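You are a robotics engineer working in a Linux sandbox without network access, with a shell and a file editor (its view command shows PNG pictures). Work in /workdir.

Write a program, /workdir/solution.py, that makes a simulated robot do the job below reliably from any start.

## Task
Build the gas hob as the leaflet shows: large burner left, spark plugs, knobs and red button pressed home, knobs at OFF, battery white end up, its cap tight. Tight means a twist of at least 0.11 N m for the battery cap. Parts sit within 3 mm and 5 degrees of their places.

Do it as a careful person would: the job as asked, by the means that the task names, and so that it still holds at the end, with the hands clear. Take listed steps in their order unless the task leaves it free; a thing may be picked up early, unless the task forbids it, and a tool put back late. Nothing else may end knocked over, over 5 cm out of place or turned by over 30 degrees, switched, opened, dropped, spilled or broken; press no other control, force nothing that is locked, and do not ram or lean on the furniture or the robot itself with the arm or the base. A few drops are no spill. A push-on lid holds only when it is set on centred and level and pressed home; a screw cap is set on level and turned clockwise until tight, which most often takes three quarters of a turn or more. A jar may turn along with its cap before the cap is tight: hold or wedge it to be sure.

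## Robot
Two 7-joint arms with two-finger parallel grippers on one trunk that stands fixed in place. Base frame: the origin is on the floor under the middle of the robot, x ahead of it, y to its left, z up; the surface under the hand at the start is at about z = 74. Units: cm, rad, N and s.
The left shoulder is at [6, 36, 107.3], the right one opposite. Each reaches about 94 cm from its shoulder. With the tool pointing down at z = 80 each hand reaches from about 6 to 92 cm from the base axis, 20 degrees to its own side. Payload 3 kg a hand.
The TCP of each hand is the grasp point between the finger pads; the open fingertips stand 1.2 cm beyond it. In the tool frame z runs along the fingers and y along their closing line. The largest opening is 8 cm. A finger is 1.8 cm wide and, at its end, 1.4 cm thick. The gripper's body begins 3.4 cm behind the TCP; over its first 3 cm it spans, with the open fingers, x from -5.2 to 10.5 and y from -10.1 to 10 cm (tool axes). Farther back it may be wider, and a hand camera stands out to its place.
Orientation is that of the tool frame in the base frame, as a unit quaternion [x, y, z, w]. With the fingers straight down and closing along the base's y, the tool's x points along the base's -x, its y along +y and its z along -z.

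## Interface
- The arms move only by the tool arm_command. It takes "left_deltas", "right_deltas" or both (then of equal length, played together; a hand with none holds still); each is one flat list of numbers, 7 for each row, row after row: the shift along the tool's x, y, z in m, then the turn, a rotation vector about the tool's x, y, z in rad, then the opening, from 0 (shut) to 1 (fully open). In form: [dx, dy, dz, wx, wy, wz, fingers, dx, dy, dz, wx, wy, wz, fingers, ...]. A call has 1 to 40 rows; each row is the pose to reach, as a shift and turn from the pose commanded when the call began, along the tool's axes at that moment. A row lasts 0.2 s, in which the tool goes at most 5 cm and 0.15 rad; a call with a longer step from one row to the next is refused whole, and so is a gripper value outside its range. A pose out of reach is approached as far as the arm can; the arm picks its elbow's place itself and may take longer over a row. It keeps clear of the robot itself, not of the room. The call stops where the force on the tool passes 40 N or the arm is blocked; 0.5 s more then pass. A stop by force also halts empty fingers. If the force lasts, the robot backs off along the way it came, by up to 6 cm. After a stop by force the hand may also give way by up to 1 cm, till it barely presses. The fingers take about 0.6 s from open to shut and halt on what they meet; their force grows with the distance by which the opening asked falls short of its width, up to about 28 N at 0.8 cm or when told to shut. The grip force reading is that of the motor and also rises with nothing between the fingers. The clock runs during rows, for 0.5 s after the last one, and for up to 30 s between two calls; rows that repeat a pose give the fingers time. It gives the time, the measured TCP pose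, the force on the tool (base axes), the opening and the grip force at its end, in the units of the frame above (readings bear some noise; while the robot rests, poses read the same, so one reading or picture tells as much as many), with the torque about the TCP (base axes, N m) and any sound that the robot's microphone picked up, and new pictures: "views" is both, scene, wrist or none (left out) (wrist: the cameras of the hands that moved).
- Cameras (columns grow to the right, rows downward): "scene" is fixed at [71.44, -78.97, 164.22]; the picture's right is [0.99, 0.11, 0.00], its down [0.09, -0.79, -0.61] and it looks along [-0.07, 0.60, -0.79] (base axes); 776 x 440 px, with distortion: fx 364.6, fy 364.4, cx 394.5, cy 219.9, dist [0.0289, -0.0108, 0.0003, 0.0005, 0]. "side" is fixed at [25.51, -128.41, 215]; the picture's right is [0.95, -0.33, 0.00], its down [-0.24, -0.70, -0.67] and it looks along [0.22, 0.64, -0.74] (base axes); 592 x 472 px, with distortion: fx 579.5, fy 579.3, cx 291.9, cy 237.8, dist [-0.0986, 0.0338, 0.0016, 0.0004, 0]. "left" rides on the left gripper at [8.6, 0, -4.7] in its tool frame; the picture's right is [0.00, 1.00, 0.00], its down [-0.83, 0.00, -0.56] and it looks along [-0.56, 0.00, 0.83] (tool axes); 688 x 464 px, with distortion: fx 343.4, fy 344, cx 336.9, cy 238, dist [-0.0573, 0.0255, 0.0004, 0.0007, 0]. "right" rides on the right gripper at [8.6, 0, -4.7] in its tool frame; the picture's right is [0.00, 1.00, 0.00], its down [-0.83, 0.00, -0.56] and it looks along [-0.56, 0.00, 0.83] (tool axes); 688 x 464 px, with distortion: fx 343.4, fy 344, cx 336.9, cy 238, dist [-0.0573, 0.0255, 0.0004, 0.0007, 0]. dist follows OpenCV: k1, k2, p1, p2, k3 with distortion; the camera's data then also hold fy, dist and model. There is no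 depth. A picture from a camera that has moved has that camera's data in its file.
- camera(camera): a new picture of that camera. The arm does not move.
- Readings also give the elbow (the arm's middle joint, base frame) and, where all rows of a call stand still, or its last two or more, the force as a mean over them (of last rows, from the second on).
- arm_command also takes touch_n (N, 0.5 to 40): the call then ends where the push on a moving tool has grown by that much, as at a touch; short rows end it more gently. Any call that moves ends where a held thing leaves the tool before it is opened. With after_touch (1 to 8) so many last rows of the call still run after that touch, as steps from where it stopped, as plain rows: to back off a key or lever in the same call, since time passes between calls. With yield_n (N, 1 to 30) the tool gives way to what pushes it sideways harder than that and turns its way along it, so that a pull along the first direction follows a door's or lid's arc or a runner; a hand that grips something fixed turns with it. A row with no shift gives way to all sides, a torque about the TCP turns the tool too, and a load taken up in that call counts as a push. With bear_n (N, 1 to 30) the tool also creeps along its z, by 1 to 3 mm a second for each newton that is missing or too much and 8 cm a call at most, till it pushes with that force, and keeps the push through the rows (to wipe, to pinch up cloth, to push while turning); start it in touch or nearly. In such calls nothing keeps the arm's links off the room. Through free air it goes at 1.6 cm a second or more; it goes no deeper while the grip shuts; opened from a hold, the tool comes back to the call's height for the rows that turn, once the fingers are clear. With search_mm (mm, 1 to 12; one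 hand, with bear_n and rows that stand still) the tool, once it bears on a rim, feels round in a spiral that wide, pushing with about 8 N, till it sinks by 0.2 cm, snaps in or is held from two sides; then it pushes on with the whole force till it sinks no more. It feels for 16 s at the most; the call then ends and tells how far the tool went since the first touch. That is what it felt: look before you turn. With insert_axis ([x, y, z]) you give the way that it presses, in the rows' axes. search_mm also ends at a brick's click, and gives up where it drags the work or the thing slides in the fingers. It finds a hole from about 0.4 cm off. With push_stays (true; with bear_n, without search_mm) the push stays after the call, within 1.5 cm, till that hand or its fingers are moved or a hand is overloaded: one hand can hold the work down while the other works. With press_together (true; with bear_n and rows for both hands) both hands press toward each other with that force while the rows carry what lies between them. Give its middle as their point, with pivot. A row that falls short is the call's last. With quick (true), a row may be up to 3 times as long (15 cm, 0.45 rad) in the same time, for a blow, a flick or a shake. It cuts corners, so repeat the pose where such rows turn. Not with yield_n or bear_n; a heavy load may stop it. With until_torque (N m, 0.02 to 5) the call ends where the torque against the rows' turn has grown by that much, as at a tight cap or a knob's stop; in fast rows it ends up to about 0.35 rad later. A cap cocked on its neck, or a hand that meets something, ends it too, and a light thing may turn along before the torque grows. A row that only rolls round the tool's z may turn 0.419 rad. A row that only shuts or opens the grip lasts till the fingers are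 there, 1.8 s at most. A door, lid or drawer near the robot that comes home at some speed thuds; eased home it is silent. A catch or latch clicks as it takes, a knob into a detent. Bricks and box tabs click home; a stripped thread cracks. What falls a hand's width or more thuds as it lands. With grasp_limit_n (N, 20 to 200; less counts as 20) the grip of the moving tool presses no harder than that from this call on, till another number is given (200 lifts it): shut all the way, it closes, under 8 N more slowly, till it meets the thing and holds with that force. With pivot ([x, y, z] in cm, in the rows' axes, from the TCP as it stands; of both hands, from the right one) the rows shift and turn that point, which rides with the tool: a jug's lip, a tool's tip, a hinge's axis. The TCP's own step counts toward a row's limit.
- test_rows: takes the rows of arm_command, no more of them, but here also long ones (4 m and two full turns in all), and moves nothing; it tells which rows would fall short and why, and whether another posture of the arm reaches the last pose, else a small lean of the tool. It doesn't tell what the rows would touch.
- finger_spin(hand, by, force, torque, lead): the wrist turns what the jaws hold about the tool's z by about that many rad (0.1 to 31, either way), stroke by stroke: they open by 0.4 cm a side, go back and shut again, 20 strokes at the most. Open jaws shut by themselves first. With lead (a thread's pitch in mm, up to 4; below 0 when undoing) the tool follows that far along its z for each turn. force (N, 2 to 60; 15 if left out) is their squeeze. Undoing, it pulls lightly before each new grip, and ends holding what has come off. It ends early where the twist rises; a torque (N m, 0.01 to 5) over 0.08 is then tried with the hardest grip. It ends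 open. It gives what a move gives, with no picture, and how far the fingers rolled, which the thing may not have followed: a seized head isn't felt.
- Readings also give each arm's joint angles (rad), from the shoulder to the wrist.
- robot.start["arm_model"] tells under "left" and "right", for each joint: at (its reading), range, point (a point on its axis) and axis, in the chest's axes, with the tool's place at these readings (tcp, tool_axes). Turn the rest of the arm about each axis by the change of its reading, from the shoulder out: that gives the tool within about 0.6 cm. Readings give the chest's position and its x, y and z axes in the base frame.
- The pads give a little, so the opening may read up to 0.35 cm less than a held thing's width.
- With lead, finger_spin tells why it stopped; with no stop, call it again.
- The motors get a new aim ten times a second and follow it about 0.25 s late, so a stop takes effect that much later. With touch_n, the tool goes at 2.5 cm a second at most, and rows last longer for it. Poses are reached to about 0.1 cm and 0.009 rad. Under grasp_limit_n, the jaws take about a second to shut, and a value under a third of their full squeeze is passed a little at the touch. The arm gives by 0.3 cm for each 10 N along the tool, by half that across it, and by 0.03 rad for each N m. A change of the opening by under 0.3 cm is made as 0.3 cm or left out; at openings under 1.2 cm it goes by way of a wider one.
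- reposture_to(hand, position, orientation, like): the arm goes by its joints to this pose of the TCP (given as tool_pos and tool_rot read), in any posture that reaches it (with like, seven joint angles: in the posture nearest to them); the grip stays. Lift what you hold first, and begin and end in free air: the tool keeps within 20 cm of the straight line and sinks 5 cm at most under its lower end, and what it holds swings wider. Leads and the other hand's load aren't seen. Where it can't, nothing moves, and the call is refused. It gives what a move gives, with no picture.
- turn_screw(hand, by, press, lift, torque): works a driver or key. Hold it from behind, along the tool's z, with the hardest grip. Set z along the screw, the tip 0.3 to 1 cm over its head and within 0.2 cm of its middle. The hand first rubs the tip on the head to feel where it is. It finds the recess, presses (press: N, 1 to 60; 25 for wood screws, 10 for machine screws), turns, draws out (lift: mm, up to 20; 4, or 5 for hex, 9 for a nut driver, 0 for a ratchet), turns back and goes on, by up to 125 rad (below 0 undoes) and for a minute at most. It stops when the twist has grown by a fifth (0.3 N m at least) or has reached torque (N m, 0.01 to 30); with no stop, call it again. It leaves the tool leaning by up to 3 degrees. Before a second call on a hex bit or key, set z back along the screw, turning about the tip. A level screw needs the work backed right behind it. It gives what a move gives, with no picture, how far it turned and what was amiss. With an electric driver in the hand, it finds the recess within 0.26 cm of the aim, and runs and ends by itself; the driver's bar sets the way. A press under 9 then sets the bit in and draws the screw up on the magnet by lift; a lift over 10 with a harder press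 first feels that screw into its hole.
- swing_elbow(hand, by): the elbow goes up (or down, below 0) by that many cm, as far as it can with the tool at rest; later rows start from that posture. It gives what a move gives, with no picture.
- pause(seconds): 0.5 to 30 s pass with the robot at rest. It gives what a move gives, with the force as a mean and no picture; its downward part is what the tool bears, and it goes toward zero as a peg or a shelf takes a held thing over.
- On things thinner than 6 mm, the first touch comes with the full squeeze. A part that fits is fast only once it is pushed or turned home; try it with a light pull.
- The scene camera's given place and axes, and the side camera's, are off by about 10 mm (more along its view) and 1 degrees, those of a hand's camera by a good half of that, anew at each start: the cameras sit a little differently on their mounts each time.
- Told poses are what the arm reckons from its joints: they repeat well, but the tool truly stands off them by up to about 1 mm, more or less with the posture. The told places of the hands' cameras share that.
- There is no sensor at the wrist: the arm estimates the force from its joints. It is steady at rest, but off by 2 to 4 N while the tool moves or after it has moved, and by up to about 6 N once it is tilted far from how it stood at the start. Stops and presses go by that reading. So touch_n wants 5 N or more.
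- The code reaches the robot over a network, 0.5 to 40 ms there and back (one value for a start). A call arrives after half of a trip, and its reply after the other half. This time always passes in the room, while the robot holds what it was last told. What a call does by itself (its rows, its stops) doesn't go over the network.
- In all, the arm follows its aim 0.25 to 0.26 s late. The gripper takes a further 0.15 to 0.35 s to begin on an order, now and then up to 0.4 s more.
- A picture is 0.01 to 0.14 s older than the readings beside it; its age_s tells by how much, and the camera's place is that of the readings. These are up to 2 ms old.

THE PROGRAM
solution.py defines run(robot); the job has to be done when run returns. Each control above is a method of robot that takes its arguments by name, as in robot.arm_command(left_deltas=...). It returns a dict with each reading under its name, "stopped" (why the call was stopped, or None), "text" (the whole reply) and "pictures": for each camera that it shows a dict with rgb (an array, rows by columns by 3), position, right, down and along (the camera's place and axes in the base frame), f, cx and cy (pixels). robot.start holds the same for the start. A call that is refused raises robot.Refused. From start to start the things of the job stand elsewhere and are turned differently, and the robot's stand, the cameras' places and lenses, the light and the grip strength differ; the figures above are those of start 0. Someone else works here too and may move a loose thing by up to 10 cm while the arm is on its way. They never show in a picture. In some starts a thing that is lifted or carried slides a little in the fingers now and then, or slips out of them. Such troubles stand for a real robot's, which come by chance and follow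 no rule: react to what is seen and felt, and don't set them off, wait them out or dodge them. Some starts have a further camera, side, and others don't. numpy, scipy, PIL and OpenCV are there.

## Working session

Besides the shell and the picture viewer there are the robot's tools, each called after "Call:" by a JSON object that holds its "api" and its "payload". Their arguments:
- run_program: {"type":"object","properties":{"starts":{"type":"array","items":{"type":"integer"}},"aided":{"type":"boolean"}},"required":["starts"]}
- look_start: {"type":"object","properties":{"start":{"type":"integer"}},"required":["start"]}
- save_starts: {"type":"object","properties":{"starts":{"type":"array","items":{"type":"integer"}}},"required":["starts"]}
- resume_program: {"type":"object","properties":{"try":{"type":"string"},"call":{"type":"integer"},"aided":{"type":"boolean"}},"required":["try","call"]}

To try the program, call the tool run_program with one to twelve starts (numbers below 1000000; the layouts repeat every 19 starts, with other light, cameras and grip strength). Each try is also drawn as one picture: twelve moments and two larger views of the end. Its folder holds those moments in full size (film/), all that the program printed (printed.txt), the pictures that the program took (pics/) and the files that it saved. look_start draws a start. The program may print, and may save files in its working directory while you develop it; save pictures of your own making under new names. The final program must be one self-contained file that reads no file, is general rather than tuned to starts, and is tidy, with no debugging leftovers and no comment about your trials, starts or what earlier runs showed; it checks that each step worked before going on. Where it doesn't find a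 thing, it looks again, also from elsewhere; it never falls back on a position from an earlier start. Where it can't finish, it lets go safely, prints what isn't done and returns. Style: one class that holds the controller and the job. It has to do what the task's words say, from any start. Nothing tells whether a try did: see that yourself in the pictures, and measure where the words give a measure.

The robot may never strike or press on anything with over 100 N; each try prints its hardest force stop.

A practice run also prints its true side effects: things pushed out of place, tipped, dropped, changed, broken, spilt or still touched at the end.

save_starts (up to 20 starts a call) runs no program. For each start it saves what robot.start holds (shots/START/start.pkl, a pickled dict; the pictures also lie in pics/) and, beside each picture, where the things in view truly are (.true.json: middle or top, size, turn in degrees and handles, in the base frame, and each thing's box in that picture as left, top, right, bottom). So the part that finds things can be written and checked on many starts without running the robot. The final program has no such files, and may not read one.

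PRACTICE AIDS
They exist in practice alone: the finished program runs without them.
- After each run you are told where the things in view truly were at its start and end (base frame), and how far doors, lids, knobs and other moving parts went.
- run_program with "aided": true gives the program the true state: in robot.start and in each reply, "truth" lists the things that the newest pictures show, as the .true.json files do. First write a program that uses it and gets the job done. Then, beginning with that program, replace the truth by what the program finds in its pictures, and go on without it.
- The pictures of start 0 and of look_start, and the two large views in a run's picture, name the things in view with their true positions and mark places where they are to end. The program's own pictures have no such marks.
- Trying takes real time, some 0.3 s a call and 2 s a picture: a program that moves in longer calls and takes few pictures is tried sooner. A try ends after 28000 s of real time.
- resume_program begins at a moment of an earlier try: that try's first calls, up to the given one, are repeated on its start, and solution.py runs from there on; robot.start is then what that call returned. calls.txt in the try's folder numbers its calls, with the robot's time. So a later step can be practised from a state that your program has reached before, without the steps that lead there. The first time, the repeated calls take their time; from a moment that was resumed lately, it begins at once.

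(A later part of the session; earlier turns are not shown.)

```bash
cd /workdir && ls runs | tail -20 && wc -l src/*.py
```

```text
029_start29
030_start30
031_start32
031_start33
031_start34
031_start35
032_start29
033_start30
034_start36
034_start37
036_start38
036_start39
036_start40
036_start56
037_start41
037_start42
037_start43
037_start44
037_start45
037_start46
   198 src/a_geom.py
   120 src/b_models.py
   277 src/c_vision.py
   256 src/d_survey.py
   276 src/e_plan.py
   958 src/f_job.py
  2085 total
```

```bash
cd /workdir && cat src/f_job.py | head -420
```

```text
# ---------------------------------------------------------------- the job

class HobBuilder:
    def __init__(self, robot):
        self.robot, self.reading = robot, robot.start
        self.openings = dict.fromkeys(HANDS, FULL_OPENING)
        self.mounts = dict.fromkeys(HANDS, np.eye(4))
        self.shades = {}
        self.hob = None
        self.upset = False
        self.things = []
        self.held = None
        self.leads = {}
        self.tried = []
        self.doubts = []
        self.snapped = False
        self.bare = np.zeros(CELLS, bool)
        self.blocked = np.zeros(CELLS, np.uint8)
        self.beyond = np.zeros(CELLS, np.uint8)

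    # ------------------------------------------------------------ moving

    def tool(self, hand):
        pose = shift(*self.reading[f"{hand}_tool_pos"])
        pose[:3, :3] = Rotation.from_quat(self.reading[f"{hand}_tool_rot"]).as_matrix()
        return pose

    def call(self, control, **arguments):
        """Use one of the robot's controls and notice what happened meanwhile. True if it ran to its end."""
        try:
            self.reading = getattr(self.robot, control)(**arguments)
        except self.robot.Refused as refusal:
            raise Setback(f"a move was refused: {refusal}") from None
        held, text = self.held, self.reading["text"]
        self.snapped |= "snap" in text
        if held and ("left the tool" in text or not 0.2 < self.reading[f"{held.hand}_opening"] < FULL_OPENING - 0.2):
            self.held, self.leads[held.name] = None, middle_of(held.name, self.tool(held.hand) @ held.pose)
            raise Setback(f"the {held.name} slipped out of the fingers")
        return not self.reading["stopped"]

    def command(self, hand, poses, **options):
        """One call through the given tool poses; None keeps the pose."""
        back, rows = inverse(self.tool(hand)), []
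        for pose in poses:
            change = np.eye(4) if pose is None else back @ pose
            rows += [*change[:3, 3] / 100, *rotvec(change), self.openings[hand] / FULL_OPENING]
        return self.call("arm_command", **{f"{hand}_deltas": [float(value) for value in rows]}, **options)

    def move(self, hand, *poses, pace=4.5, **options):
        steps = route(hand, [self.tool(hand), *poses], pace)
        while len(steps) > 30:
            if not self.command(hand, steps[:30], **{k: v for k, v in options.items() if k != "views"}):
                return False
            steps = route(hand, [self.tool(hand), steps[30]], pace) + steps[31:]
        return self.command(hand, steps + steps[-1:] * ("views" in options), **options)

    def settle(self, hand, pose):
        """Make up for what the arm falls short of a pose."""
        for _ in range(2):
            error = (self.tool(hand) - pose)[:3, 3]
            if np.linalg.norm(error) > 1.5 or angle_between(self.tool(hand), pose) > 5 * DEG:
                self.tried.append(pose)
                raise Setback(f"the {hand} arm does not reach its aim")
            if np.hypot(*error[:2]) > 0.06 or abs(error[2]) > 0.08:
                self.command(hand, [shift(*0.3 * error) @ pose])

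    def descend(self, hand, pose):
        """Go gently down to a pose; False if the hand keeps meeting something."""
        return any(self.move(hand, pose, pace=0.5, touch_n=10) or (self.tool(hand) - pose)[2, 3] < 0.15
                   for _ in range(3))

    def bear(self, hand, *forces, **options):
        """Push straight down with each force in turn, making up for the arm's outward give; ends at a snap."""
        start = self.tool(hand)
        outward = unit((start[:3, 3] - shoulder(hand)) * [1, 1, 0])
        for force in forces:
            here, more = self.tool(hand), force - max(self.reading[f"{hand}_ft_force"][2], 0)
            goal = shift(*(start - here)[:3, 3] * [1, 1, 0] - 0.012 * more * outward) @ here
            down = [float(value) for value in -here[2, :3]]
            self.command(hand, [None if options else goal] * 5, bear_n=force, insert_axis=down, **options)
            self.note("bear", force, (self.tool(hand) - start)[:3, 3].round(2), self.reading[f"{hand}_ft_force"])
            if self.snapped:
                break

    def ease(self, hand):
        """Take the push off the tool."""
        push = self.reading[f"{hand}_ft_force"][2]
        if push > 4:
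            self.command(hand, [shift(z=0.03 * (push - 2)) @ self.tool(hand)])

    def set_opening(self, hand, opening):
        self.openings[hand] = float(np.clip(opening, 0, FULL_OPENING))
        if not self.command(hand, [None] * 2):
            self.command(hand, [None] * 2)

    def height_map(self, margin, without=(), hollow=None):
        """The top of everything known, widened by margin; hollow is a (pose, radius) to leave out."""
        heights = (TABLE + self.blocked).astype(np.float32)
        skins = [moved(thing.pose, SKINS[thing.name]) for thing in self.others(*without)]
        points = np.vstack(skins + [moved(self.hob, HOB_SKIN)])
        if hollow:
            points = points[np.linalg.norm(points[:, :2] - hollow[0][:2, 3], axis=1) > hollow[1]]
        np.maximum.at(heights, cell_of(points), points[:, 2].astype(np.float32))
        return grown(heights, margin / CELL)

    def travel(self, hand, goal, **options):
        """Take one hand to the goal while the other keeps out of the way."""
        self.park(other_hand(hand))
        if not self.held:
            self.raise_elbow(hand)
        self.cross(hand, goal, **options)

    def park(self, hand):
        if np.linalg.norm((self.tool(hand) - rest_pose(hand))[:3, 3]) > 3:
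            self.cross(hand, rest_pose(hand))
        self.raise_elbow(hand)

    def raise_elbow(self, hand):
        """Keep the elbow from sagging sideways, where it could meet the room or the trunk."""
        way, (x, y, _) = bearing(hand, self.tool(hand)), self.reading[f"{hand}_elbow"] - shoulder(hand)
        if abs(y * np.cos(way) - x * np.sin(way)) > 10:
            self.call("swing_elbow", hand=hand, by=15)
            self.note("elbow", hand, y * np.cos(way) - x * np.sin(way), self.reading[f"{hand}_elbow"])

    def cross(self, hand, goal, **options):
        """Go to the goal, clear of everything known."""
        start, heights = self.tool(hand), self.height_map(1.5)
        points = np.vstack([BODY_SKIN, finger_skin(round(self.reading[f"{hand}_opening"], 1), self.openings[hand])])
        if self.held and self.held.hand == hand:
            poses, pace = self.low_way(start, goal, heights, points), 3.0
        else:
            poses, pace = high_way(hand, start, goal, heights, points), 4.5
        if not self.move(hand, *poses, goal, pace=pace, **options):
            raise Setback(f"the {hand} arm was stopped on its way: {self.reading['stopped']}")

    def low_way(self, start, goal, heights, points):
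        """Tool poses that carry the held part low, and over bare table rather than over things or near an edge."""
        held, ways = self.held, []
        points = np.vstack([points, moved(held.pose, SKINS[held.name][::3])])
        hazards = 0.2 + 0.3 * (grown(heights, 6) > TABLE + 0.5) + 3 * grown(self.beyond, 16)
        if sum(map(self.missing, KINDS)) > 1:
            heights = np.maximum(heights, TABLE + 5.5)
        sideways = turn(z=np.pi / 2)[:3, :3] @ unit((goal - start)[:3, 3] * [1, 1, 0])
        for share, aside in [(0.5, 0), *itertools.product((0.15, 0.5, 0.85), (-14, -9, -4, 4, 9, 14))]:
            corner = between(held.hand, start, goal, share, aside * sideways)
            poses = [start] + route(held.hand, [start, corner, goal], 2)
            levels = [least_height(held.hand, pose, heights, points) + 1 for pose in poses]
            levels = grey_closing(maximum_filter1d(levels, 3), 5)
            levels[[0, -1]] = np.maximum(levels[[0, -1]], [start[2, 3], goal[2, 3]])
            poses = [shift(z=level - pose[2, 3]) @ pose for level, pose in zip(levels, poses)]
            middles = np.array([middle_of(held.name, pose @ held.pose) for pose in poses])
            cost = (hazards[cell_of(middles)] + 0.05 * (middles[:, 2] - TABLE)).sum()
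            cost += 0.15 * np.abs(np.diff(levels)).sum()
            ways.append((-cost - 3 * sum(strain(held.hand, pose) == np.inf for pose in poses), poses))
        return best_of(ways)[1]

    # ------------------------------------------------------------ seeing

    def view(self, hand):
        """The hand camera's picture of the last reply."""
        view = make_view(self.reading["pictures"][hand])
        view.hand, view.tool, view.opening = hand, self.tool(hand), self.reading[f"{hand}_opening"]
        view.pose = view.told @ self.mounts[hand]
        view.screens = [(finger_screen(view.opening + k), view.tool) for k in ([0] if hand in self.shades else [-2, 2])]
        view.clear = clear_pixels(view)
        if hand in self.shades:
            known = cell_points(TABLE)[::6, ::6][self.bare[::6, ::6]]
            known = known[np.linalg.norm(known - view.pose[:3, 3], axis=1) < 45]
            view.tints = tints_of(view, table_shade(view, known, self.hob, self.shades[hand]))
        return view

    def look(self, hand, pose):
        self.travel(hand, pose, views="wrist")
        return self.view(hand)

    def look_at(self, hand, point, distance, yaw, tilt):
        """Look at a point or, where the arm cannot, at the nearest one that it can."""
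        heights = self.height_map(2)
        self.openings[hand] = FULL_OPENING
        for dx, dy in sorted(itertools.product(range(-30, 31, 3), repeat=2), key=lambda d: np.hypot(*d)):
            pose = looking(np.add(point, [dx, dy, 0]), distance, yaw, tilt)
            if strain(hand, pose) < np.inf and headroom(heights, pose, OPEN_HAND_SKIN) > 1:
                return self.look(hand, pose)
        raise Setback("there is no place to look from")

    def look_again(self, view, point, distance=17):
        """A picture of a point from another side."""
        hand, heights, sight = view.hand, self.height_map(2), unit(view.pose[:3, 3] - point)
        options = [(-np.inf, None)]
        for yaw, tilt, more in itertools.product(range(0, 360, 30), (5, -5, -15), (0, 6)):
            pose = looking(point, distance + more, yaw * DEG, tilt * DEG)
            eye = (pose @ MOUNT)[:3, 3]
            if headroom(heights, pose, OPEN_HAND_SKIN) > 1:
                screened = hidden(HOB_BODY, moved(inverse(self.hob), [point]), moved(inverse(self.hob), eye))[0]
                spread = min(np.linalg.norm(unit(eye - point) - sight), 0.6)
                options.append((10 * spread - 4 * screened - more / 4 - strain(hand, pose), pose))
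        pose = best_of(options)[1]
        if pose is None:
            return self.look_at(hand, point, distance, -HANDS[hand] * 70 * DEG, 0)
        self.openings[hand] = FULL_OPENING
        return self.look(hand, pose)

    def others(self, *things):
        return [other for other in self.things if not any(other is thing for thing in things)]

    def loose(self, name):
        return [thing for thing in self.things if thing.name == name and not thing.fitted]

    def missing(self, name):
        return KINDS[name].count - sum(thing.name == name for thing in self.things)

    def screens(self, *without):
        """What may stand in the way of a view, as (shape, pose) pairs."""
        return [(WHOLE_HOB, self.hob)] + [(KINDS[thing.name].shape, thing.pose) for thing in self.others(*without)]

    def locate_hob(self):
        """Find the hob from high above."""
        for hand, x in (("right", 54), ("left", 48), ("right", 62)):
            raised = {side: shift(z=max(112 - self.tool(side)[2, 3], 0)) @ self.tool(side) for side in HANDS}
            self.move(other_hand(hand), raised[other_hand(hand)], rest_pose(other_hand(hand)))
            self.move(hand, raised[hand], shift(x, 5 * HANDS[hand], 114) @ aim(0, -10 * DEG), views="wrist")
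            guess = flat(x + 14, 0, TABLE + PLATE)
            score, pose = find_hob(self.view(hand), guess, 24, np.arange(-24, 25, 2) * DEG, (-2, 0, 2))
            if score > 0.55:
                self.hob = flat(*pose[:2, 3], TABLE + PLATE, heading(pose))
                return
        raise Setback("the hob was not found")

    def follow_hob(self):
        """Look at the hob from above; True if it has been shifted, and with it all that is fitted."""
        hand = self.held.hand if self.held else min(HANDS, key=lambda hand: apart(self.tool(hand), self.hob))
        above = looking(self.hob[:3, 3], 30, 0, -10 * DEG)
        self.move(hand, shift(z=max(above[2, 3] - 4 - self.tool(hand)[2, 3], 0)) @ self.tool(hand), pace=3)
        self.park(other_hand(hand))
        self.move(hand, above, pace=3, views="wrist")
        view, fitted = self.view(hand), [thing for thing in self.things if thing.fitted]
        shape = union(HOB, *[placed(KINDS[thing.name].shape, inverse(self.hob) @ thing.pose) for thing in fitted])
        score, pose = find_hob(view, self.hob, 12, np.arange(-30, 31, 2) * DEG, (0,), shape)
        self.note("follow", score, (pose - self.hob)[:3, 3].round(2), (heading(pose) - heading(self.hob)) / DEG)
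        pose, self.upset = flat(*pose[:2, 3], TABLE + PLATE, heading(pose)), False
        if score < 0.45 or apart(pose, self.hob) < 0.2 and angle_between(pose, self.hob) < 0.8 * DEG:
            return False
        for thing in fitted:
            thing.pose = pose @ inverse(self.hob) @ thing.pose
        self.hob = pose
        return True

    def calibrate(self, hand):
        """Learn how the hand's camera sits on its mount from views of the hob."""
        side, views = HANDS[hand], []
        for x, y, distance, yaw, tilt in ((-3, 4, 28, 0, -10), (-3, 5, 24, -60, -10), (-6, 4, 19, 0, 20),
                                          (-6, 5, 19, 30, -30), (-6, 5, 19, 85, 15), (-4, 4, 24, 150, -10)):
            views.append(self.look_at(hand, moved(self.hob, [x, side * y, 0]), distance, -side * yaw * DEG, tilt * DEG))
        self.mounts[hand], self.hob = calibration(views, self.hob)
        around = moved(self.hob, [(x, y, -PLATE) for x in range(-24, 16) for y in range(-40, 41)])
        self.shades[hand] = table_shade(views[0], around, self.hob, np.zeros(3))

    def survey_views(self, hand, yaw=0.0):
        side, (x, y) = HANDS[hand], self.hob[:2, 3]
        return [self.look_at(hand, (x + dx, y + side * dy, TABLE), 36, -side * yaw, -20 * DEG)
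                for dx, dy in ((-22, 10), (-16, 38), (6, 42))]

    def map_table(self, views):
        """Learn where the table is bare, where it ends and where something tall stands."""
        for view in views:
            self.bare |= bare_cells(view, TABLE)
        self.beyond = cv2.morphologyEx((~self.bare).astype(np.uint8), cv2.MORPH_OPEN, np.ones((53, 53)))
        near = np.abs(moved(inverse(self.hob), cell_points(TABLE))[..., :2] + [1.5, 0]) < [18, 23]
        self.beyond[near.all(axis=-1)] = 0
        aside = np.abs(cell_points(TABLE)[..., 1] - self.hob[1, 3]) > 60
        self.blocked = (self.beyond * np.where(aside, 70, 28)).astype(np.uint8)
        self.blocked[:np.nonzero(self.bare.sum(axis=1) > 100)[0].min() + 8] = 0

    def get_bearings(self):
        """Find the hob, calibrate both hand cameras and list what lies on the table."""
        self.shades, self.mounts, views = {}, dict.fromkeys(HANDS, np.eye(4)), []
        self.locate_hob()
        for hand in ("right", "left"):
            self.calibrate(hand)
            views += self.survey_views(hand)
        self.map_table(views)
        found = []
        for view in views:
            sure = [(name, pose) for score, name, pose in distinct(found) if score > 0.87]
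            found += self.sightings(view, sure, [name for name in KINDS if name != "spark plug"])[0]
        self.things = [Record(name=name, pose=pose, fitted=False) for _, name, pose in distinct(found)]
        for name, pose in self.block_places():
            score = max(agreement(view, KINDS[name].shape, pose, self.screens(), 1.5)[0] for view in views)
            if self.missing(name) and score > 0.65:
                self.things.append(Record(name=name, pose=pose, fitted=False))

    def block_places(self):
        """Each (name, pose) at which the block may hold a part."""
        return [(name, block.pose @ hole) for block in self.loose("block") for name, hole in BLOCK_HOLES]

    def in_block(self):
        """The loose parts that stand in the block's holes."""
        return [thing for name, pose in self.block_places() for thing in self.loose(name)
                if lean(thing.pose) < 0.1 and np.linalg.norm((thing.pose - pose)[:3, 3]) < 0.6]

    def sightings(self, view, known, names):
        """Things on the table that the picture shows beside the known (name, pose) pairs."""
        pixels = np.stack(np.meshgrid(*map(np.arange, view.clear.shape[::-1])), axis=-1)
        on_table = grown(self.beyond, 2)[cell_of(at_height(view, pixels, TABLE))].reshape(view.clear.shape) == 0
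        explained = silhouette(view, WHOLE_HOB, self.hob)
        for name, pose in known:
            explained |= silhouette(view, KINDS[name].shape, pose)
        mask = on_table & (view.tints != TINTS["table"]) & (view.clear > 0) & (grown(explained, 4) == 0)
        return things_in(view, mask, [(HOB_BODY, self.hob)], names)

    def forget(self, thing, doubted=False):
        """Strike a thing off the list, so that it is looked for anew; a doubted place then needs more evidence."""
        for lost in [thing] + self.in_block() * (thing.name == "block"):
            self.things, self.leads[lost.name] = self.others(lost), middle_of(lost.name, lost.pose)
        self.doubts += [thing] * doubted

    def take_stock(self, view, sought):
        """Bring the list of loose things in line with a picture from above; the patches that may be the sought one."""
        seen = []
        for thing in [thing for thing in self.things if not thing.fitted and thing.pose[2, 3] == TABLE]:
            others = self.screens(thing)
            near = np.linalg.norm((thing.pose - view.pose)[:3, 3]) < 48
            if near and in_sight(view, KINDS[thing.name].shape, thing.pose, others) > 0.7:
                pose = slide_fit(view, thing.name, thing.pose, others)
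                score = likeness(view, thing.name, pose, others)
                self.note("stock", thing.name, score)
                if score > 0.45:
                    thing.pose = pose
                    seen.append(thing)
                else:
                    self.forget(thing)
        found, patches = self.sightings(view, [(thing.name, thing.pose) for thing in self.things], KINDS)
        for score, name, pose in distinct(found):
            self.note("sighted", name, score, pose[:3, 3].round(1))
            if score > (0.7 if self.missing(name) else 0.85) and name != sought:
                twins = [thing for thing in self.others(*seen)
                         if thing.name == name and not thing.fitted and apart(thing.pose, pose) < 13]
                if twins and not self.missing(name):
                    self.forget(twins[0])
                if self.missing(name):
                    self.things.append(Record(name=name, pose=pose, fitted=False))
                    patches = [patch for patch in patches if np.hypot(*(patch.centre - pose[:3, 3])[:2]) > 1.5]
        for name, pose in self.block_places():
            taken = any(apart(thing.pose, pose) < 1 for thing in self.loose(name))
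            if self.missing(name) and not taken and likeness(view, name, pose, self.screens()) > 0.55:
                self.things.append(Record(name=name, pose=pose, fitted=False))
        return [patch for patch in patches if sought in patch.names]

    def credit(self, views, name, pose, heights):
        """How much speaks for a thing lying at that pose; it is there if this is over 0."""
        sort, others, points = KINDS[name], self.screens(), moved(pose, SKINS[name])
        middle, on_hob = middle_of(name, pose), moved(inverse(self.hob), points)
        in_hob = (np.abs(on_hob - [-1.55, 0, -4]) < [10.4, 17.4, 3.6]).all(axis=1)
        sunk = points[:, 2].min() < TABLE - 0.4 or (in_hob & (np.hypot(on_hob[:, 0] - SPINDLE, on_hob[:, 1]) > 1)).any()
        gap = (points[:, 2] - heights[cell_of(points)]).min()
        if sunk or gap > 0.5 or min(in_sight(view, sort.shape, pose, others) for view in views) < 0.25:
            return -np.inf
        shown, stray, count = np.sum([support_of(view, name, pose, others) for view in views], axis=0)
        score = np.mean([likeness(view, name, pose, others) for view in views])
        doubts = sum(apart(thing.pose, pose) < 0.6 and alike(name, thing.pose, pose, 0.4) for thing in self.doubts)
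        value = shown - 0.15 * min(stray, 1.2 * count) - count * (0.08 + 2 * max(0.65 - score, 0))
        value -= 8 + 5 * doubts + 60 * max(gap - 0.1, 0)
        self.scores.append((round(score, 2), round(value), middle.round(1), round(lean(pose) / DEG), round(shown), round(stray), round(count)))  # DEV
        return value

    def examine(self, name, centre, radius, hints=()):
        """Search about a place from two sides for a thing that may lie anyhow; True if it is there."""
        sort, heights, others = KINDS[name], self.height_map(0.25), self.screens()
        near = heights[np.linalg.norm(cell_points(0)[..., :2] - centre[:2], axis=-1) < radius]
        low, high = np.minimum(np.percentile(near, [5, 85]), TABLE + PLATE + 4)
        centre = np.r_[centre[:2], np.clip(heights[cell_of(centre)], low, high) + 0.8]
        distance = 15 + radius + sort.radius
        hand = "left" if centre[1] > 0 else "right"
        views = [self.look_at(hand, centre, distance, -HANDS[hand] * 30 * DEG, (-10 if sort.slender else -25) * DEG)]
        views.append(self.look_again(views[0], centre, distance))
        count = int((high - low + 1) * max(sort.radius, sort.height / 2) / 14) + 1
        levels = low + sort.height / 3 + (np.arange(count) + 0.5) * (high - low + 1) / count
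        for view in views:
            note_edges(view, self.hob, others)
        self.scores = []  # DEV
        fits, finalists = [], [self.hob @ step.seat for step in STEPS if step.name == name]
        finalists += [shaken(views, name, pose, others) for pose in hints]
        for pair in (views, views[::-1]):
            for guess in fallen_guesses(pair[0], name, centre, radius, levels):
                pose = fit_in_space(pair, name, guess, others)
                fits.append((self.credit(views, name, pose, heights + 0.4), pose))
        for _, pose in sorted(fits, key=lambda entry: -entry[0]):
            novel = not any(apart(pose, other) < 1 and alike(name, pose, other, 0.5) for other in finalists)
            if novel and len(finalists) < 7:
                finalists.append(shaken(views, name, pose, others))
        self.scores = []  # DEV
        credit, pose = best_of([(self.credit(views, name, pose, heights), pose) for pose in finalists])
        self.note("examined", name, centre.round(1), radius, credit, *[("|%.2f" % s[0], *s[1:]) for s in sorted(self.scores, key=lambda s: -s[1])[:1] + [s for s in sorted(self.scores, key=lambda s: -s[1]) if abs(s[3] - lean(pose) / DEG) > 15 or np.linalg.norm(s[2] - middle_of(name, pose)) > 0.5][:1]])
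        if radius > 3 and -15 < credit < 25:
            return self.examine(name, middle_of(name, pose), 1.5, [pose])
        if credit > 0:
            self.things.append(Record(name=name, pose=settled(name, pose), fitted=False))
            self.show(views[0], name, pose, others)
            self.show(views[1], name, pose, others)
        return credit > 0

    def hiding_places(self, name, lead):
        """Lists of (centre, radius) where a lost thing may be; each list comes from a new look."""
        def strays(view, most):
            patches = sorted(self.take_stock(view, name), key=lambda patch: np.hypot(*(patch.centre - lead)[:2]))
            return [(patch.centre, max(patch.extent - KINDS[name].radius / 2, 1) + 1) for patch in patches[:most]]

        hand = "left" if lead[1] > 0 else "right"
        yield strays(self.look_at(hand, (*lead[:2], TABLE), 32, 0, -20 * DEG), 2) + [(lead, 7)]
        yield strays(self.look_at(hand, (*lead[:2], TABLE), 36, -HANDS[hand] * 80 * DEG, -15 * DEG), 2)
        for yaw in (0, 60 * DEG):
            for side in (hand, other_hand(hand)):
                for view in self.survey_views(side, yaw):
                    yield strays(view, 2)
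            yield [(moved(self.hob, [x, y, 0]), 8) for x in (-7, 4) for y in (-12, 0, 12)] * (yaw == 0)

    def find(self, name, looks=None):
        """Look for a lost thing where it was last known, then all over the table and the hob; True if found."""
        wanted, examined = self.missing(name), []
        for places in itertools.islice(self.hiding_places(name, self.leads.pop(name, self.hob[:3, 3])), looks):
```

```bash
cd /workdir && cat src/e_plan.py
```

```text
# ---------------------------------------------------------------- reach and room

def skin(shape, spacing=0.16):
    """Points all over a shape's surface."""
    points = []
    for at, profile in shape.lathes:
        for a, b in zip(profile, np.roll(profile, -1, axis=0)):
            for r, z in np.linspace(a, b, int(np.linalg.norm(b - a) / spacing) + 2):
                angles = np.linspace(0, 2 * np.pi, int(2 * np.pi * r / spacing) + 2)
                points.append(np.c_[at[0] + r * np.cos(angles), at[1] + r * np.sin(angles), z + 0 * angles])
    for into, (low, high) in shape.boxes:
        ticks = [np.linspace(a, b, int((b - a) / spacing) + 2) for a, b in zip(low, high)]
        for axis in range(3):
            faces = np.meshgrid(*[t[[0, -1]] if k == axis else t for k, t in enumerate(ticks)])
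            points.append(moved(inverse(into), np.stack(faces, axis=-1).reshape(-1, 3)))
    return np.vstack(points)


def block_skin(blocks, spacing):
    return skin(union(*[box(low, high, bare=True) for low, high in blocks]), spacing)


SKINS = {name: skin(sort.shape) for name, sort in KINDS.items()}
HOB_SKIN = skin(WHOLE_HOB)
BODY_SKIN = np.vstack([block_skin(BODY_BLOCKS[:4], 0.55), block_skin(BODY_BLOCKS[4:], 1.2)])
WRIST_SKIN = skin(lathe([(0, -7), (4, -6), (7, -1)]), 1.0)


@functools.lru_cache(500)
def finger_skin(*openings):
    return block_skin([block for opening in openings for block in finger_blocks(opening)], 0.45)


OPEN_HAND_SKIN = np.vstack([BODY_SKIN, finger_skin(FULL_OPENING)])
MARGINS = 0.25, 0.5, 1.0


def headroom(heights, pose, points):
    """The least height of the points above the height map."""
    points = moved(pose, points)
    return float((points[:, 2] - heights[cell_of(points)]).min())


def stance(hand, pose):
    """Position, yaw, tilt and roll of the tool, the yaw counted within the wrist's range."""
    axes, middle = pose @ DOWN, bearing(hand, pose) - HANDS[hand] * 45 * DEG
    yaw = middle + wrap(np.arctan2(axes[1, 0], axes[0, 0]) - middle)
    return np.r_[pose[:3, 3], yaw, np.arcsin(np.clip(axes[2, 0], -1, 1)), np.arctan2(axes[2, 1], axes[2, 2])]


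def other_hand(hand):
    return "left" if hand == "right" else "right"


def rest_pose(hand):
    return shift(35, 41 * HANDS[hand], 113) @ aim()


def shoulder(hand):
    return np.array([6.0, 36.0 * HANDS[hand], 107.3])


def bearing(hand, pose):
    x, y, _ = moved(pose, [0, 0, -20.7]) - shoulder(hand)
    return np.arctan2(y, x)


def wrist_of(hand, pose):
    way = bearing(hand, pose)
    outward = np.array([np.cos(way), np.sin(way), 0])
    return moved(pose, [0, 0, -20.7]) - 8.8 * unit(outward - (outward @ pose[:3, 2]) * pose[:3, 2])


def strain(hand, pose):
    """The cost of holding the tool at a pose; infinite where the arm cannot."""
    way, wrist = bearing(hand, pose), wrist_of(hand, pose)
    stretch = np.linalg.norm(wrist - shoulder(hand))
    rolled = stance(hand, pose)[3] - way
    if not 26 < stretch < 70 or abs(rolled + HANDS[hand] * 45 * DEG) > 150 * DEG:
        return np.inf
    if np.hypot(*(wrist - rest_pose(other_hand(hand))[:3, 3])[:2]) < 23:
        return np.inf
    return 0.25 * rolled ** 2 + 0.1 * max(stretch - 64, 30 - stretch, 0) + 0.003 * stretch


def route(hand, poses, pace):
    """Tool poses along the straight stretches through the given ones, at most pace apart."""
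    stances = [stance(hand, pose) for pose in poses]
    steps = []
    for a, b in zip(stances[:-1], stances[1:]):
        count = int(max(np.linalg.norm(b[:3] - a[:3]) / pace, (abs(b[3] - a[3]) + np.hypot(*(b - a)[4:])) / 0.14)) + 1
        steps += [shift(*s[:3]) @ aim(*s[3:]) for s in np.linspace(a, b, count + 1)[1:]]
    return steps


def between(hand, start, goal, share, offset):
    """A tool pose part of the way from start to goal, set off by the offset."""
    middle = (1 - share) * stance(hand, start) + share * stance(hand, goal)
    return shift(*middle[:3] + offset) @ aim(*middle[3:])


def least_height(hand, pose, heights, points):
    """The height of the tool at which the points on it, or the wrist, would touch the height map."""
    wrist = shift(*wrist_of(hand, pose))
    return pose[2, 3] - min(headroom(heights, pose, points), headroom(heights, wrist, WRIST_SKIN))


def high_way(hand, start, goal, heights, points):
    """The corners of a way that leads up and across to above the goal."""
    ways = []
    for back in (0, 8, 16):
        corners = [start, between(hand, start, goal, 0.5, [-back, 0, 0]), goal]
        safe = max(least_height(hand, pose, heights, points) for pose in route(hand, corners, 1.5)) + 1.5
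        corners = [shift(z=max(safe - pose[2, 3], 0)) @ pose for pose in corners]
        ways.append((-safe - back / 4 - 15 * (strain(hand, corners[1]) == np.inf), corners))
    return best_of(ways)[1]


def looking(point, distance, yaw, tilt):
    """The tool pose from which its camera sees the point in the middle of the picture."""
    camera = aim(yaw, tilt) @ MOUNT
    return shift(*(np.asarray(point) - distance * camera[:3, 2] - camera[:3, 3])) @ aim(yaw, tilt)


# ---------------------------------------------------------------- ways to hold the parts

AROUND = range(0, 360, 15)
LAST_RESORT = 12


def grips(tip, width, yaws=(0,), x=0.0, play=1.1, tilts=(0, 10, -10, 20, -20, 30, -30, -40), rough=False, back=0.0):
    """Holds with the fingertips at the height tip of the part.

    A play below 0 spreads the fingers inside the part; a rough hold is too loose to fit it with; back sets the
    fingers off the part's middle, to the side toward which the hand leans.
    """
    found = []
    for yaw, tilt in itertools.product(np.multiply(yaws, DEG), np.multiply(tilts, DEG)):
        height = tip + 0.5 * np.cos(tilt) + 0.9 * abs(np.sin(tilt))
        pose = flat(x, 0, height, yaw) @ shift(-np.sign(tilt) * back) @ aim(0, tilt) @ shift(z=-0.7)
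        cost = LAST_RESORT * (back > 0) + 1.5 * rough + 2 * abs(tilt) + 6 * tilt ** 2
        found.append(Record(pose=pose, width=width, ready=width + play, grip=0.0 if play > 0 else FULL_OPENING,
                            cost=cost, rough=rough, fixed=False))
    return found


def round_grips(tip, width, **options):
    """Holds on a round part, with some that lean far over to take it from beside a wall."""
    leaning = dict(options, tilts=(-48, -42, -36, -28, -20, -12, 12, 20, 26), rough=True, back=0.6)
    return grips(tip, width, **options) + grips(tip, width, **leaning)


HOLDS = {
    "spark plug": round_grips(2.0, 0.7, play=1.3),
    "drip bowl": grips(0.32, 7.1, AROUND, play=-1.6, tilts=(0, 8, -8, 16, -16)),
    "large burner base": round_grips(0.7, 5.3),
    "small burner base": round_grips(0.7, 4.15),
    "large flame ring": round_grips(0.15, 5.5),
    "small flame ring": round_grips(0.15, 4.3),
    "large burner cap": round_grips(0.13, 5.75),
    "small burner cap": round_grips(0.13, 4.55),
    "pan support": grips(4.35, 0.6, (0, 180), x=2.95, play=1.2),
    "bezel": round_grips(0.12, 4.05),
    "knob": grips(1.0, 1.3, (0, 180), play=1.2) + round_grips(0.15, 3.4, yaws=AROUND, rough=True),
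    "battery": round_grips(3.9, 1.4, play=1.4),
    "battery cap": round_grips(0.8, 2.95, tilts=(0, 10, -10)) + grips(0.8, 2.95, tilts=(20, -20, -30), rough=True),
    "red button": round_grips(0.15, 2.05),
}
WAISTS = {"spark plug": (2.2, 1.4, 0.6), "battery": (4.45, 3.0, 1.4), "knob": (0.55,), "bezel": (0.45,),
          "large burner base": (1.45,), "large flame ring": (0.55,), "large burner cap": (0.7,), "battery cap": (0.9,),
          "small burner base": (1.45,), "small flame ring": (0.55,), "small burner cap": (0.7,), "red button": (0.55,)}


def grabs(name, pose):
    """Holds from above on a fallen part; they are rough unless the fingers close across its axis at its first waist."""
    points, found = moved(pose, SKINS[name]), []
    for k, height in enumerate(WAISTS.get(name, ()) if lean(pose) > 8 * DEG else ()):
        waist = moved(pose, [0, 0, height])
        depth = np.clip(waist[2] - points[:, 2].min() - 0.07, 0.25, 0.75)
        for yaw in np.arctan2(pose[1, 2], pose[0, 2]) + np.arange(0, 360, 15) * DEG:
            for tilt in np.array([-49, -46, -42, -38, -28, -15, 0, 10, 20, 25]) * DEG:
                inset = max(depth * abs(np.sin(tilt)), 0.9 - 1.2 * abs(tilt))
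                beyond = (depth - inset * abs(np.sin(tilt))) / np.cos(tilt)
                tool = shift(*waist) @ aim(yaw, tilt) @ shift(np.sign(tilt) * (inset - 0.9), 0, beyond - FINGERTIP)
                x, y, _ = np.abs(moved(inverse(tool), points)).T
                askew, width = abs(tool[:3, 1] @ pose[:3, 2]), round(2 * y[x < 1.3].max(), 1)
                if width < FULL_OPENING - 1 and (askew < 0.02 or abs(tilt) < 30 * DEG):
                    cost = 2 + 2 * abs(tilt) + 4 * askew + 0.4 * abs(height - KINDS[name].height / 2)
                    found.append(Record(pose=inverse(pose) @ tool, width=width, ready=width + 1.0, grip=0.0, fixed=True,
                                        cost=cost, rough=askew > 0.02 or k > 0 or name == "knob"))
    return found


def shoves(name, pose, way):
    """Holds in name only, with the shut fingers just behind a part that is to be pushed along the way."""
    points, middle, found = moved(pose, SKINS[name]), middle_of(name, pose), []
    for yaw, tilt in itertools.product(range(0, 360, 15), (0, 15, -15, -30)):
        attitude = aim(np.arctan2(way[1], way[0]) + yaw * DEG, tilt * DEG)
        fingers = moved(attitude, finger_skin(0.0))
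        z = points[:, 2].min() + 0.15 - fingers[:, 2].min()
        back = (fingers[fingers[:, 2] + z < points[:, 2].max()] @ way).max() - ((points - middle) @ way).min() + 0.2
        found.append(Record(pose=inverse(pose) @ shift(*(middle - back * way)[:2], z) @ attitude, width=0.0, ready=0.0,
                            cost=abs(tilt) * DEG + 3 * abs(np.sin(2 * yaw * DEG))))
    return sorted(found, key=lambda hold: hold.cost)


def let_downs(name, hold):
    """Each (cost, pose about the origin) in which a hold can let a part go over a level surface.

    A slender part has to be stood up exactly or else laid down. A squat one tips upright by itself from half way
    over, a flat one from nearly on its edge; one that is upside down is let fall a little to get that far.
    """
    sort, found = KINDS[name], []
    thin = sort.height < 0.55 * sort.radius
    for tilt in [np.arctan2(-hold.pose[2, 0], -hold.pose[2, 2]), *np.arange(-80, 51, 5) * DEG]:
        attitude = aim(0, tilt) @ inverse(hold.pose)
        x, y, _ = middle_of(name, attitude)
        attitude = shift(-x, -y, -moved(attitude, SKINS[name])[:, 2].min()) @ attitude
        lift, tipped = max(0.25 - moved(attitude @ hold.pose, BODY_SKIN)[:, 2].min(), 0), lean(attitude)
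        if sort.slender:
            cost, lift = (2 * lift + 30 * tipped if tipped < 3 * DEG else 14 + 30 * abs(tipped - np.pi / 2)), 0
        elif tipped < (77 if thin else 48) * DEG:
            cost = 5 * tipped
        else:
            cost = 8 + 10 * abs(tipped - (77 if thin else 90) * DEG)
        if abs(tilt) < (54 if sort.slender else 81) * DEG and lift < (3.3 if tipped > 1 else 0.5):
            found.append((cost + lift + abs(tilt), shift(z=lift) @ attitude))
    return sorted(found, key=lambda entry: entry[0])


def settled(name, pose):
    """The measured pose, put right where the thing plainly rests on the table or on the hob's plate."""
    if KINDS[name].tumble == 90 * DEG and pose[2, 2] < 0:
        pose = pose @ shift(z=KINDS[name].height) @ turn(y=np.pi)
    lowest = moved(pose, SKINS[name])[:, 2].min()
    for level in (TABLE, TABLE + PLATE):
        if lean(pose) < 5 * DEG and abs(pose[2, 3] - level) < 0.2:
            return flat(*middle_of(name, pose)[:2], level, heading(pose))
        if lean(pose) > 60 * DEG and abs(lowest - level) < 0.3:
            return shift(z=level - lowest) @ pose
    return pose


def step(name, x, y, z, above, way="set"):
    """A part, its seat in the hob's frame, how far above the seat it is free of the hob, and how it goes on."""
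    return Record(name=name, seat=shift(x, y, z), above=above, way=way)


SIZES = (("large", BURNER), ("small", -BURNER))
STEPS = [*[step("spark plug", SOCKET, y, 0.1, 0.8, "press") for _, y in SIZES],
         *[step("drip bowl", 0, y, 0, 3.5) for _, y in SIZES],
         *[step(f"{size} burner base", 0, y, 0.2, 1.7) for size, y in SIZES],
         *[step(f"{size} flame ring", 0, y, 2.1, 0.6) for size, y in SIZES],
         *[step(f"{size} burner cap", 0, y, 2.7, 0.6) for size, y in SIZES],
         *[step("pan support", 0, y, 0, 1.5) for _, y in SIZES],
         *[step("bezel", SPINDLE, y, 0, 2.2) for _, y in SIZES],
         *[step("knob", SPINDLE, y, 0.9, 1.4, "press") for _, y in SIZES],
         step("battery", SPINDLE, 0, -3.8, 4.4, "drop"),
         step("battery cap", SPINDLE, 0, 0, 1.3, "screw"),
         step("red button", SPINDLE, 0, 1.82, 0.7, "press")]
LEFT_TO_GO = {"set": 0, "press": 0, "drop": 0.9, "screw": 0.44}


def variants(name, pose):
    """The poses in which a thing looks the same as in this one."""
    return [pose @ turn(z=yaw) for yaw in np.arange(0, 2 * np.pi - 0.01, KINDS[name].period or 15 * DEG)]


def misplacement(name, error):
    """How much of the allowed error a part uses up, given its pose counted from its seat."""
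    turned = abs(wrap(heading(error), KINDS[name].period)) if KINDS[name].period else 0
    return max(np.hypot(*error[:2, 3]) / 0.26, error[2, 3] / 0.3, max(lean(error), turned) / (4.5 * DEG))


def variant_near(name, pose, other):
    return min(variants(name, pose), key=lambda variant: angle_between(variant, other))
```

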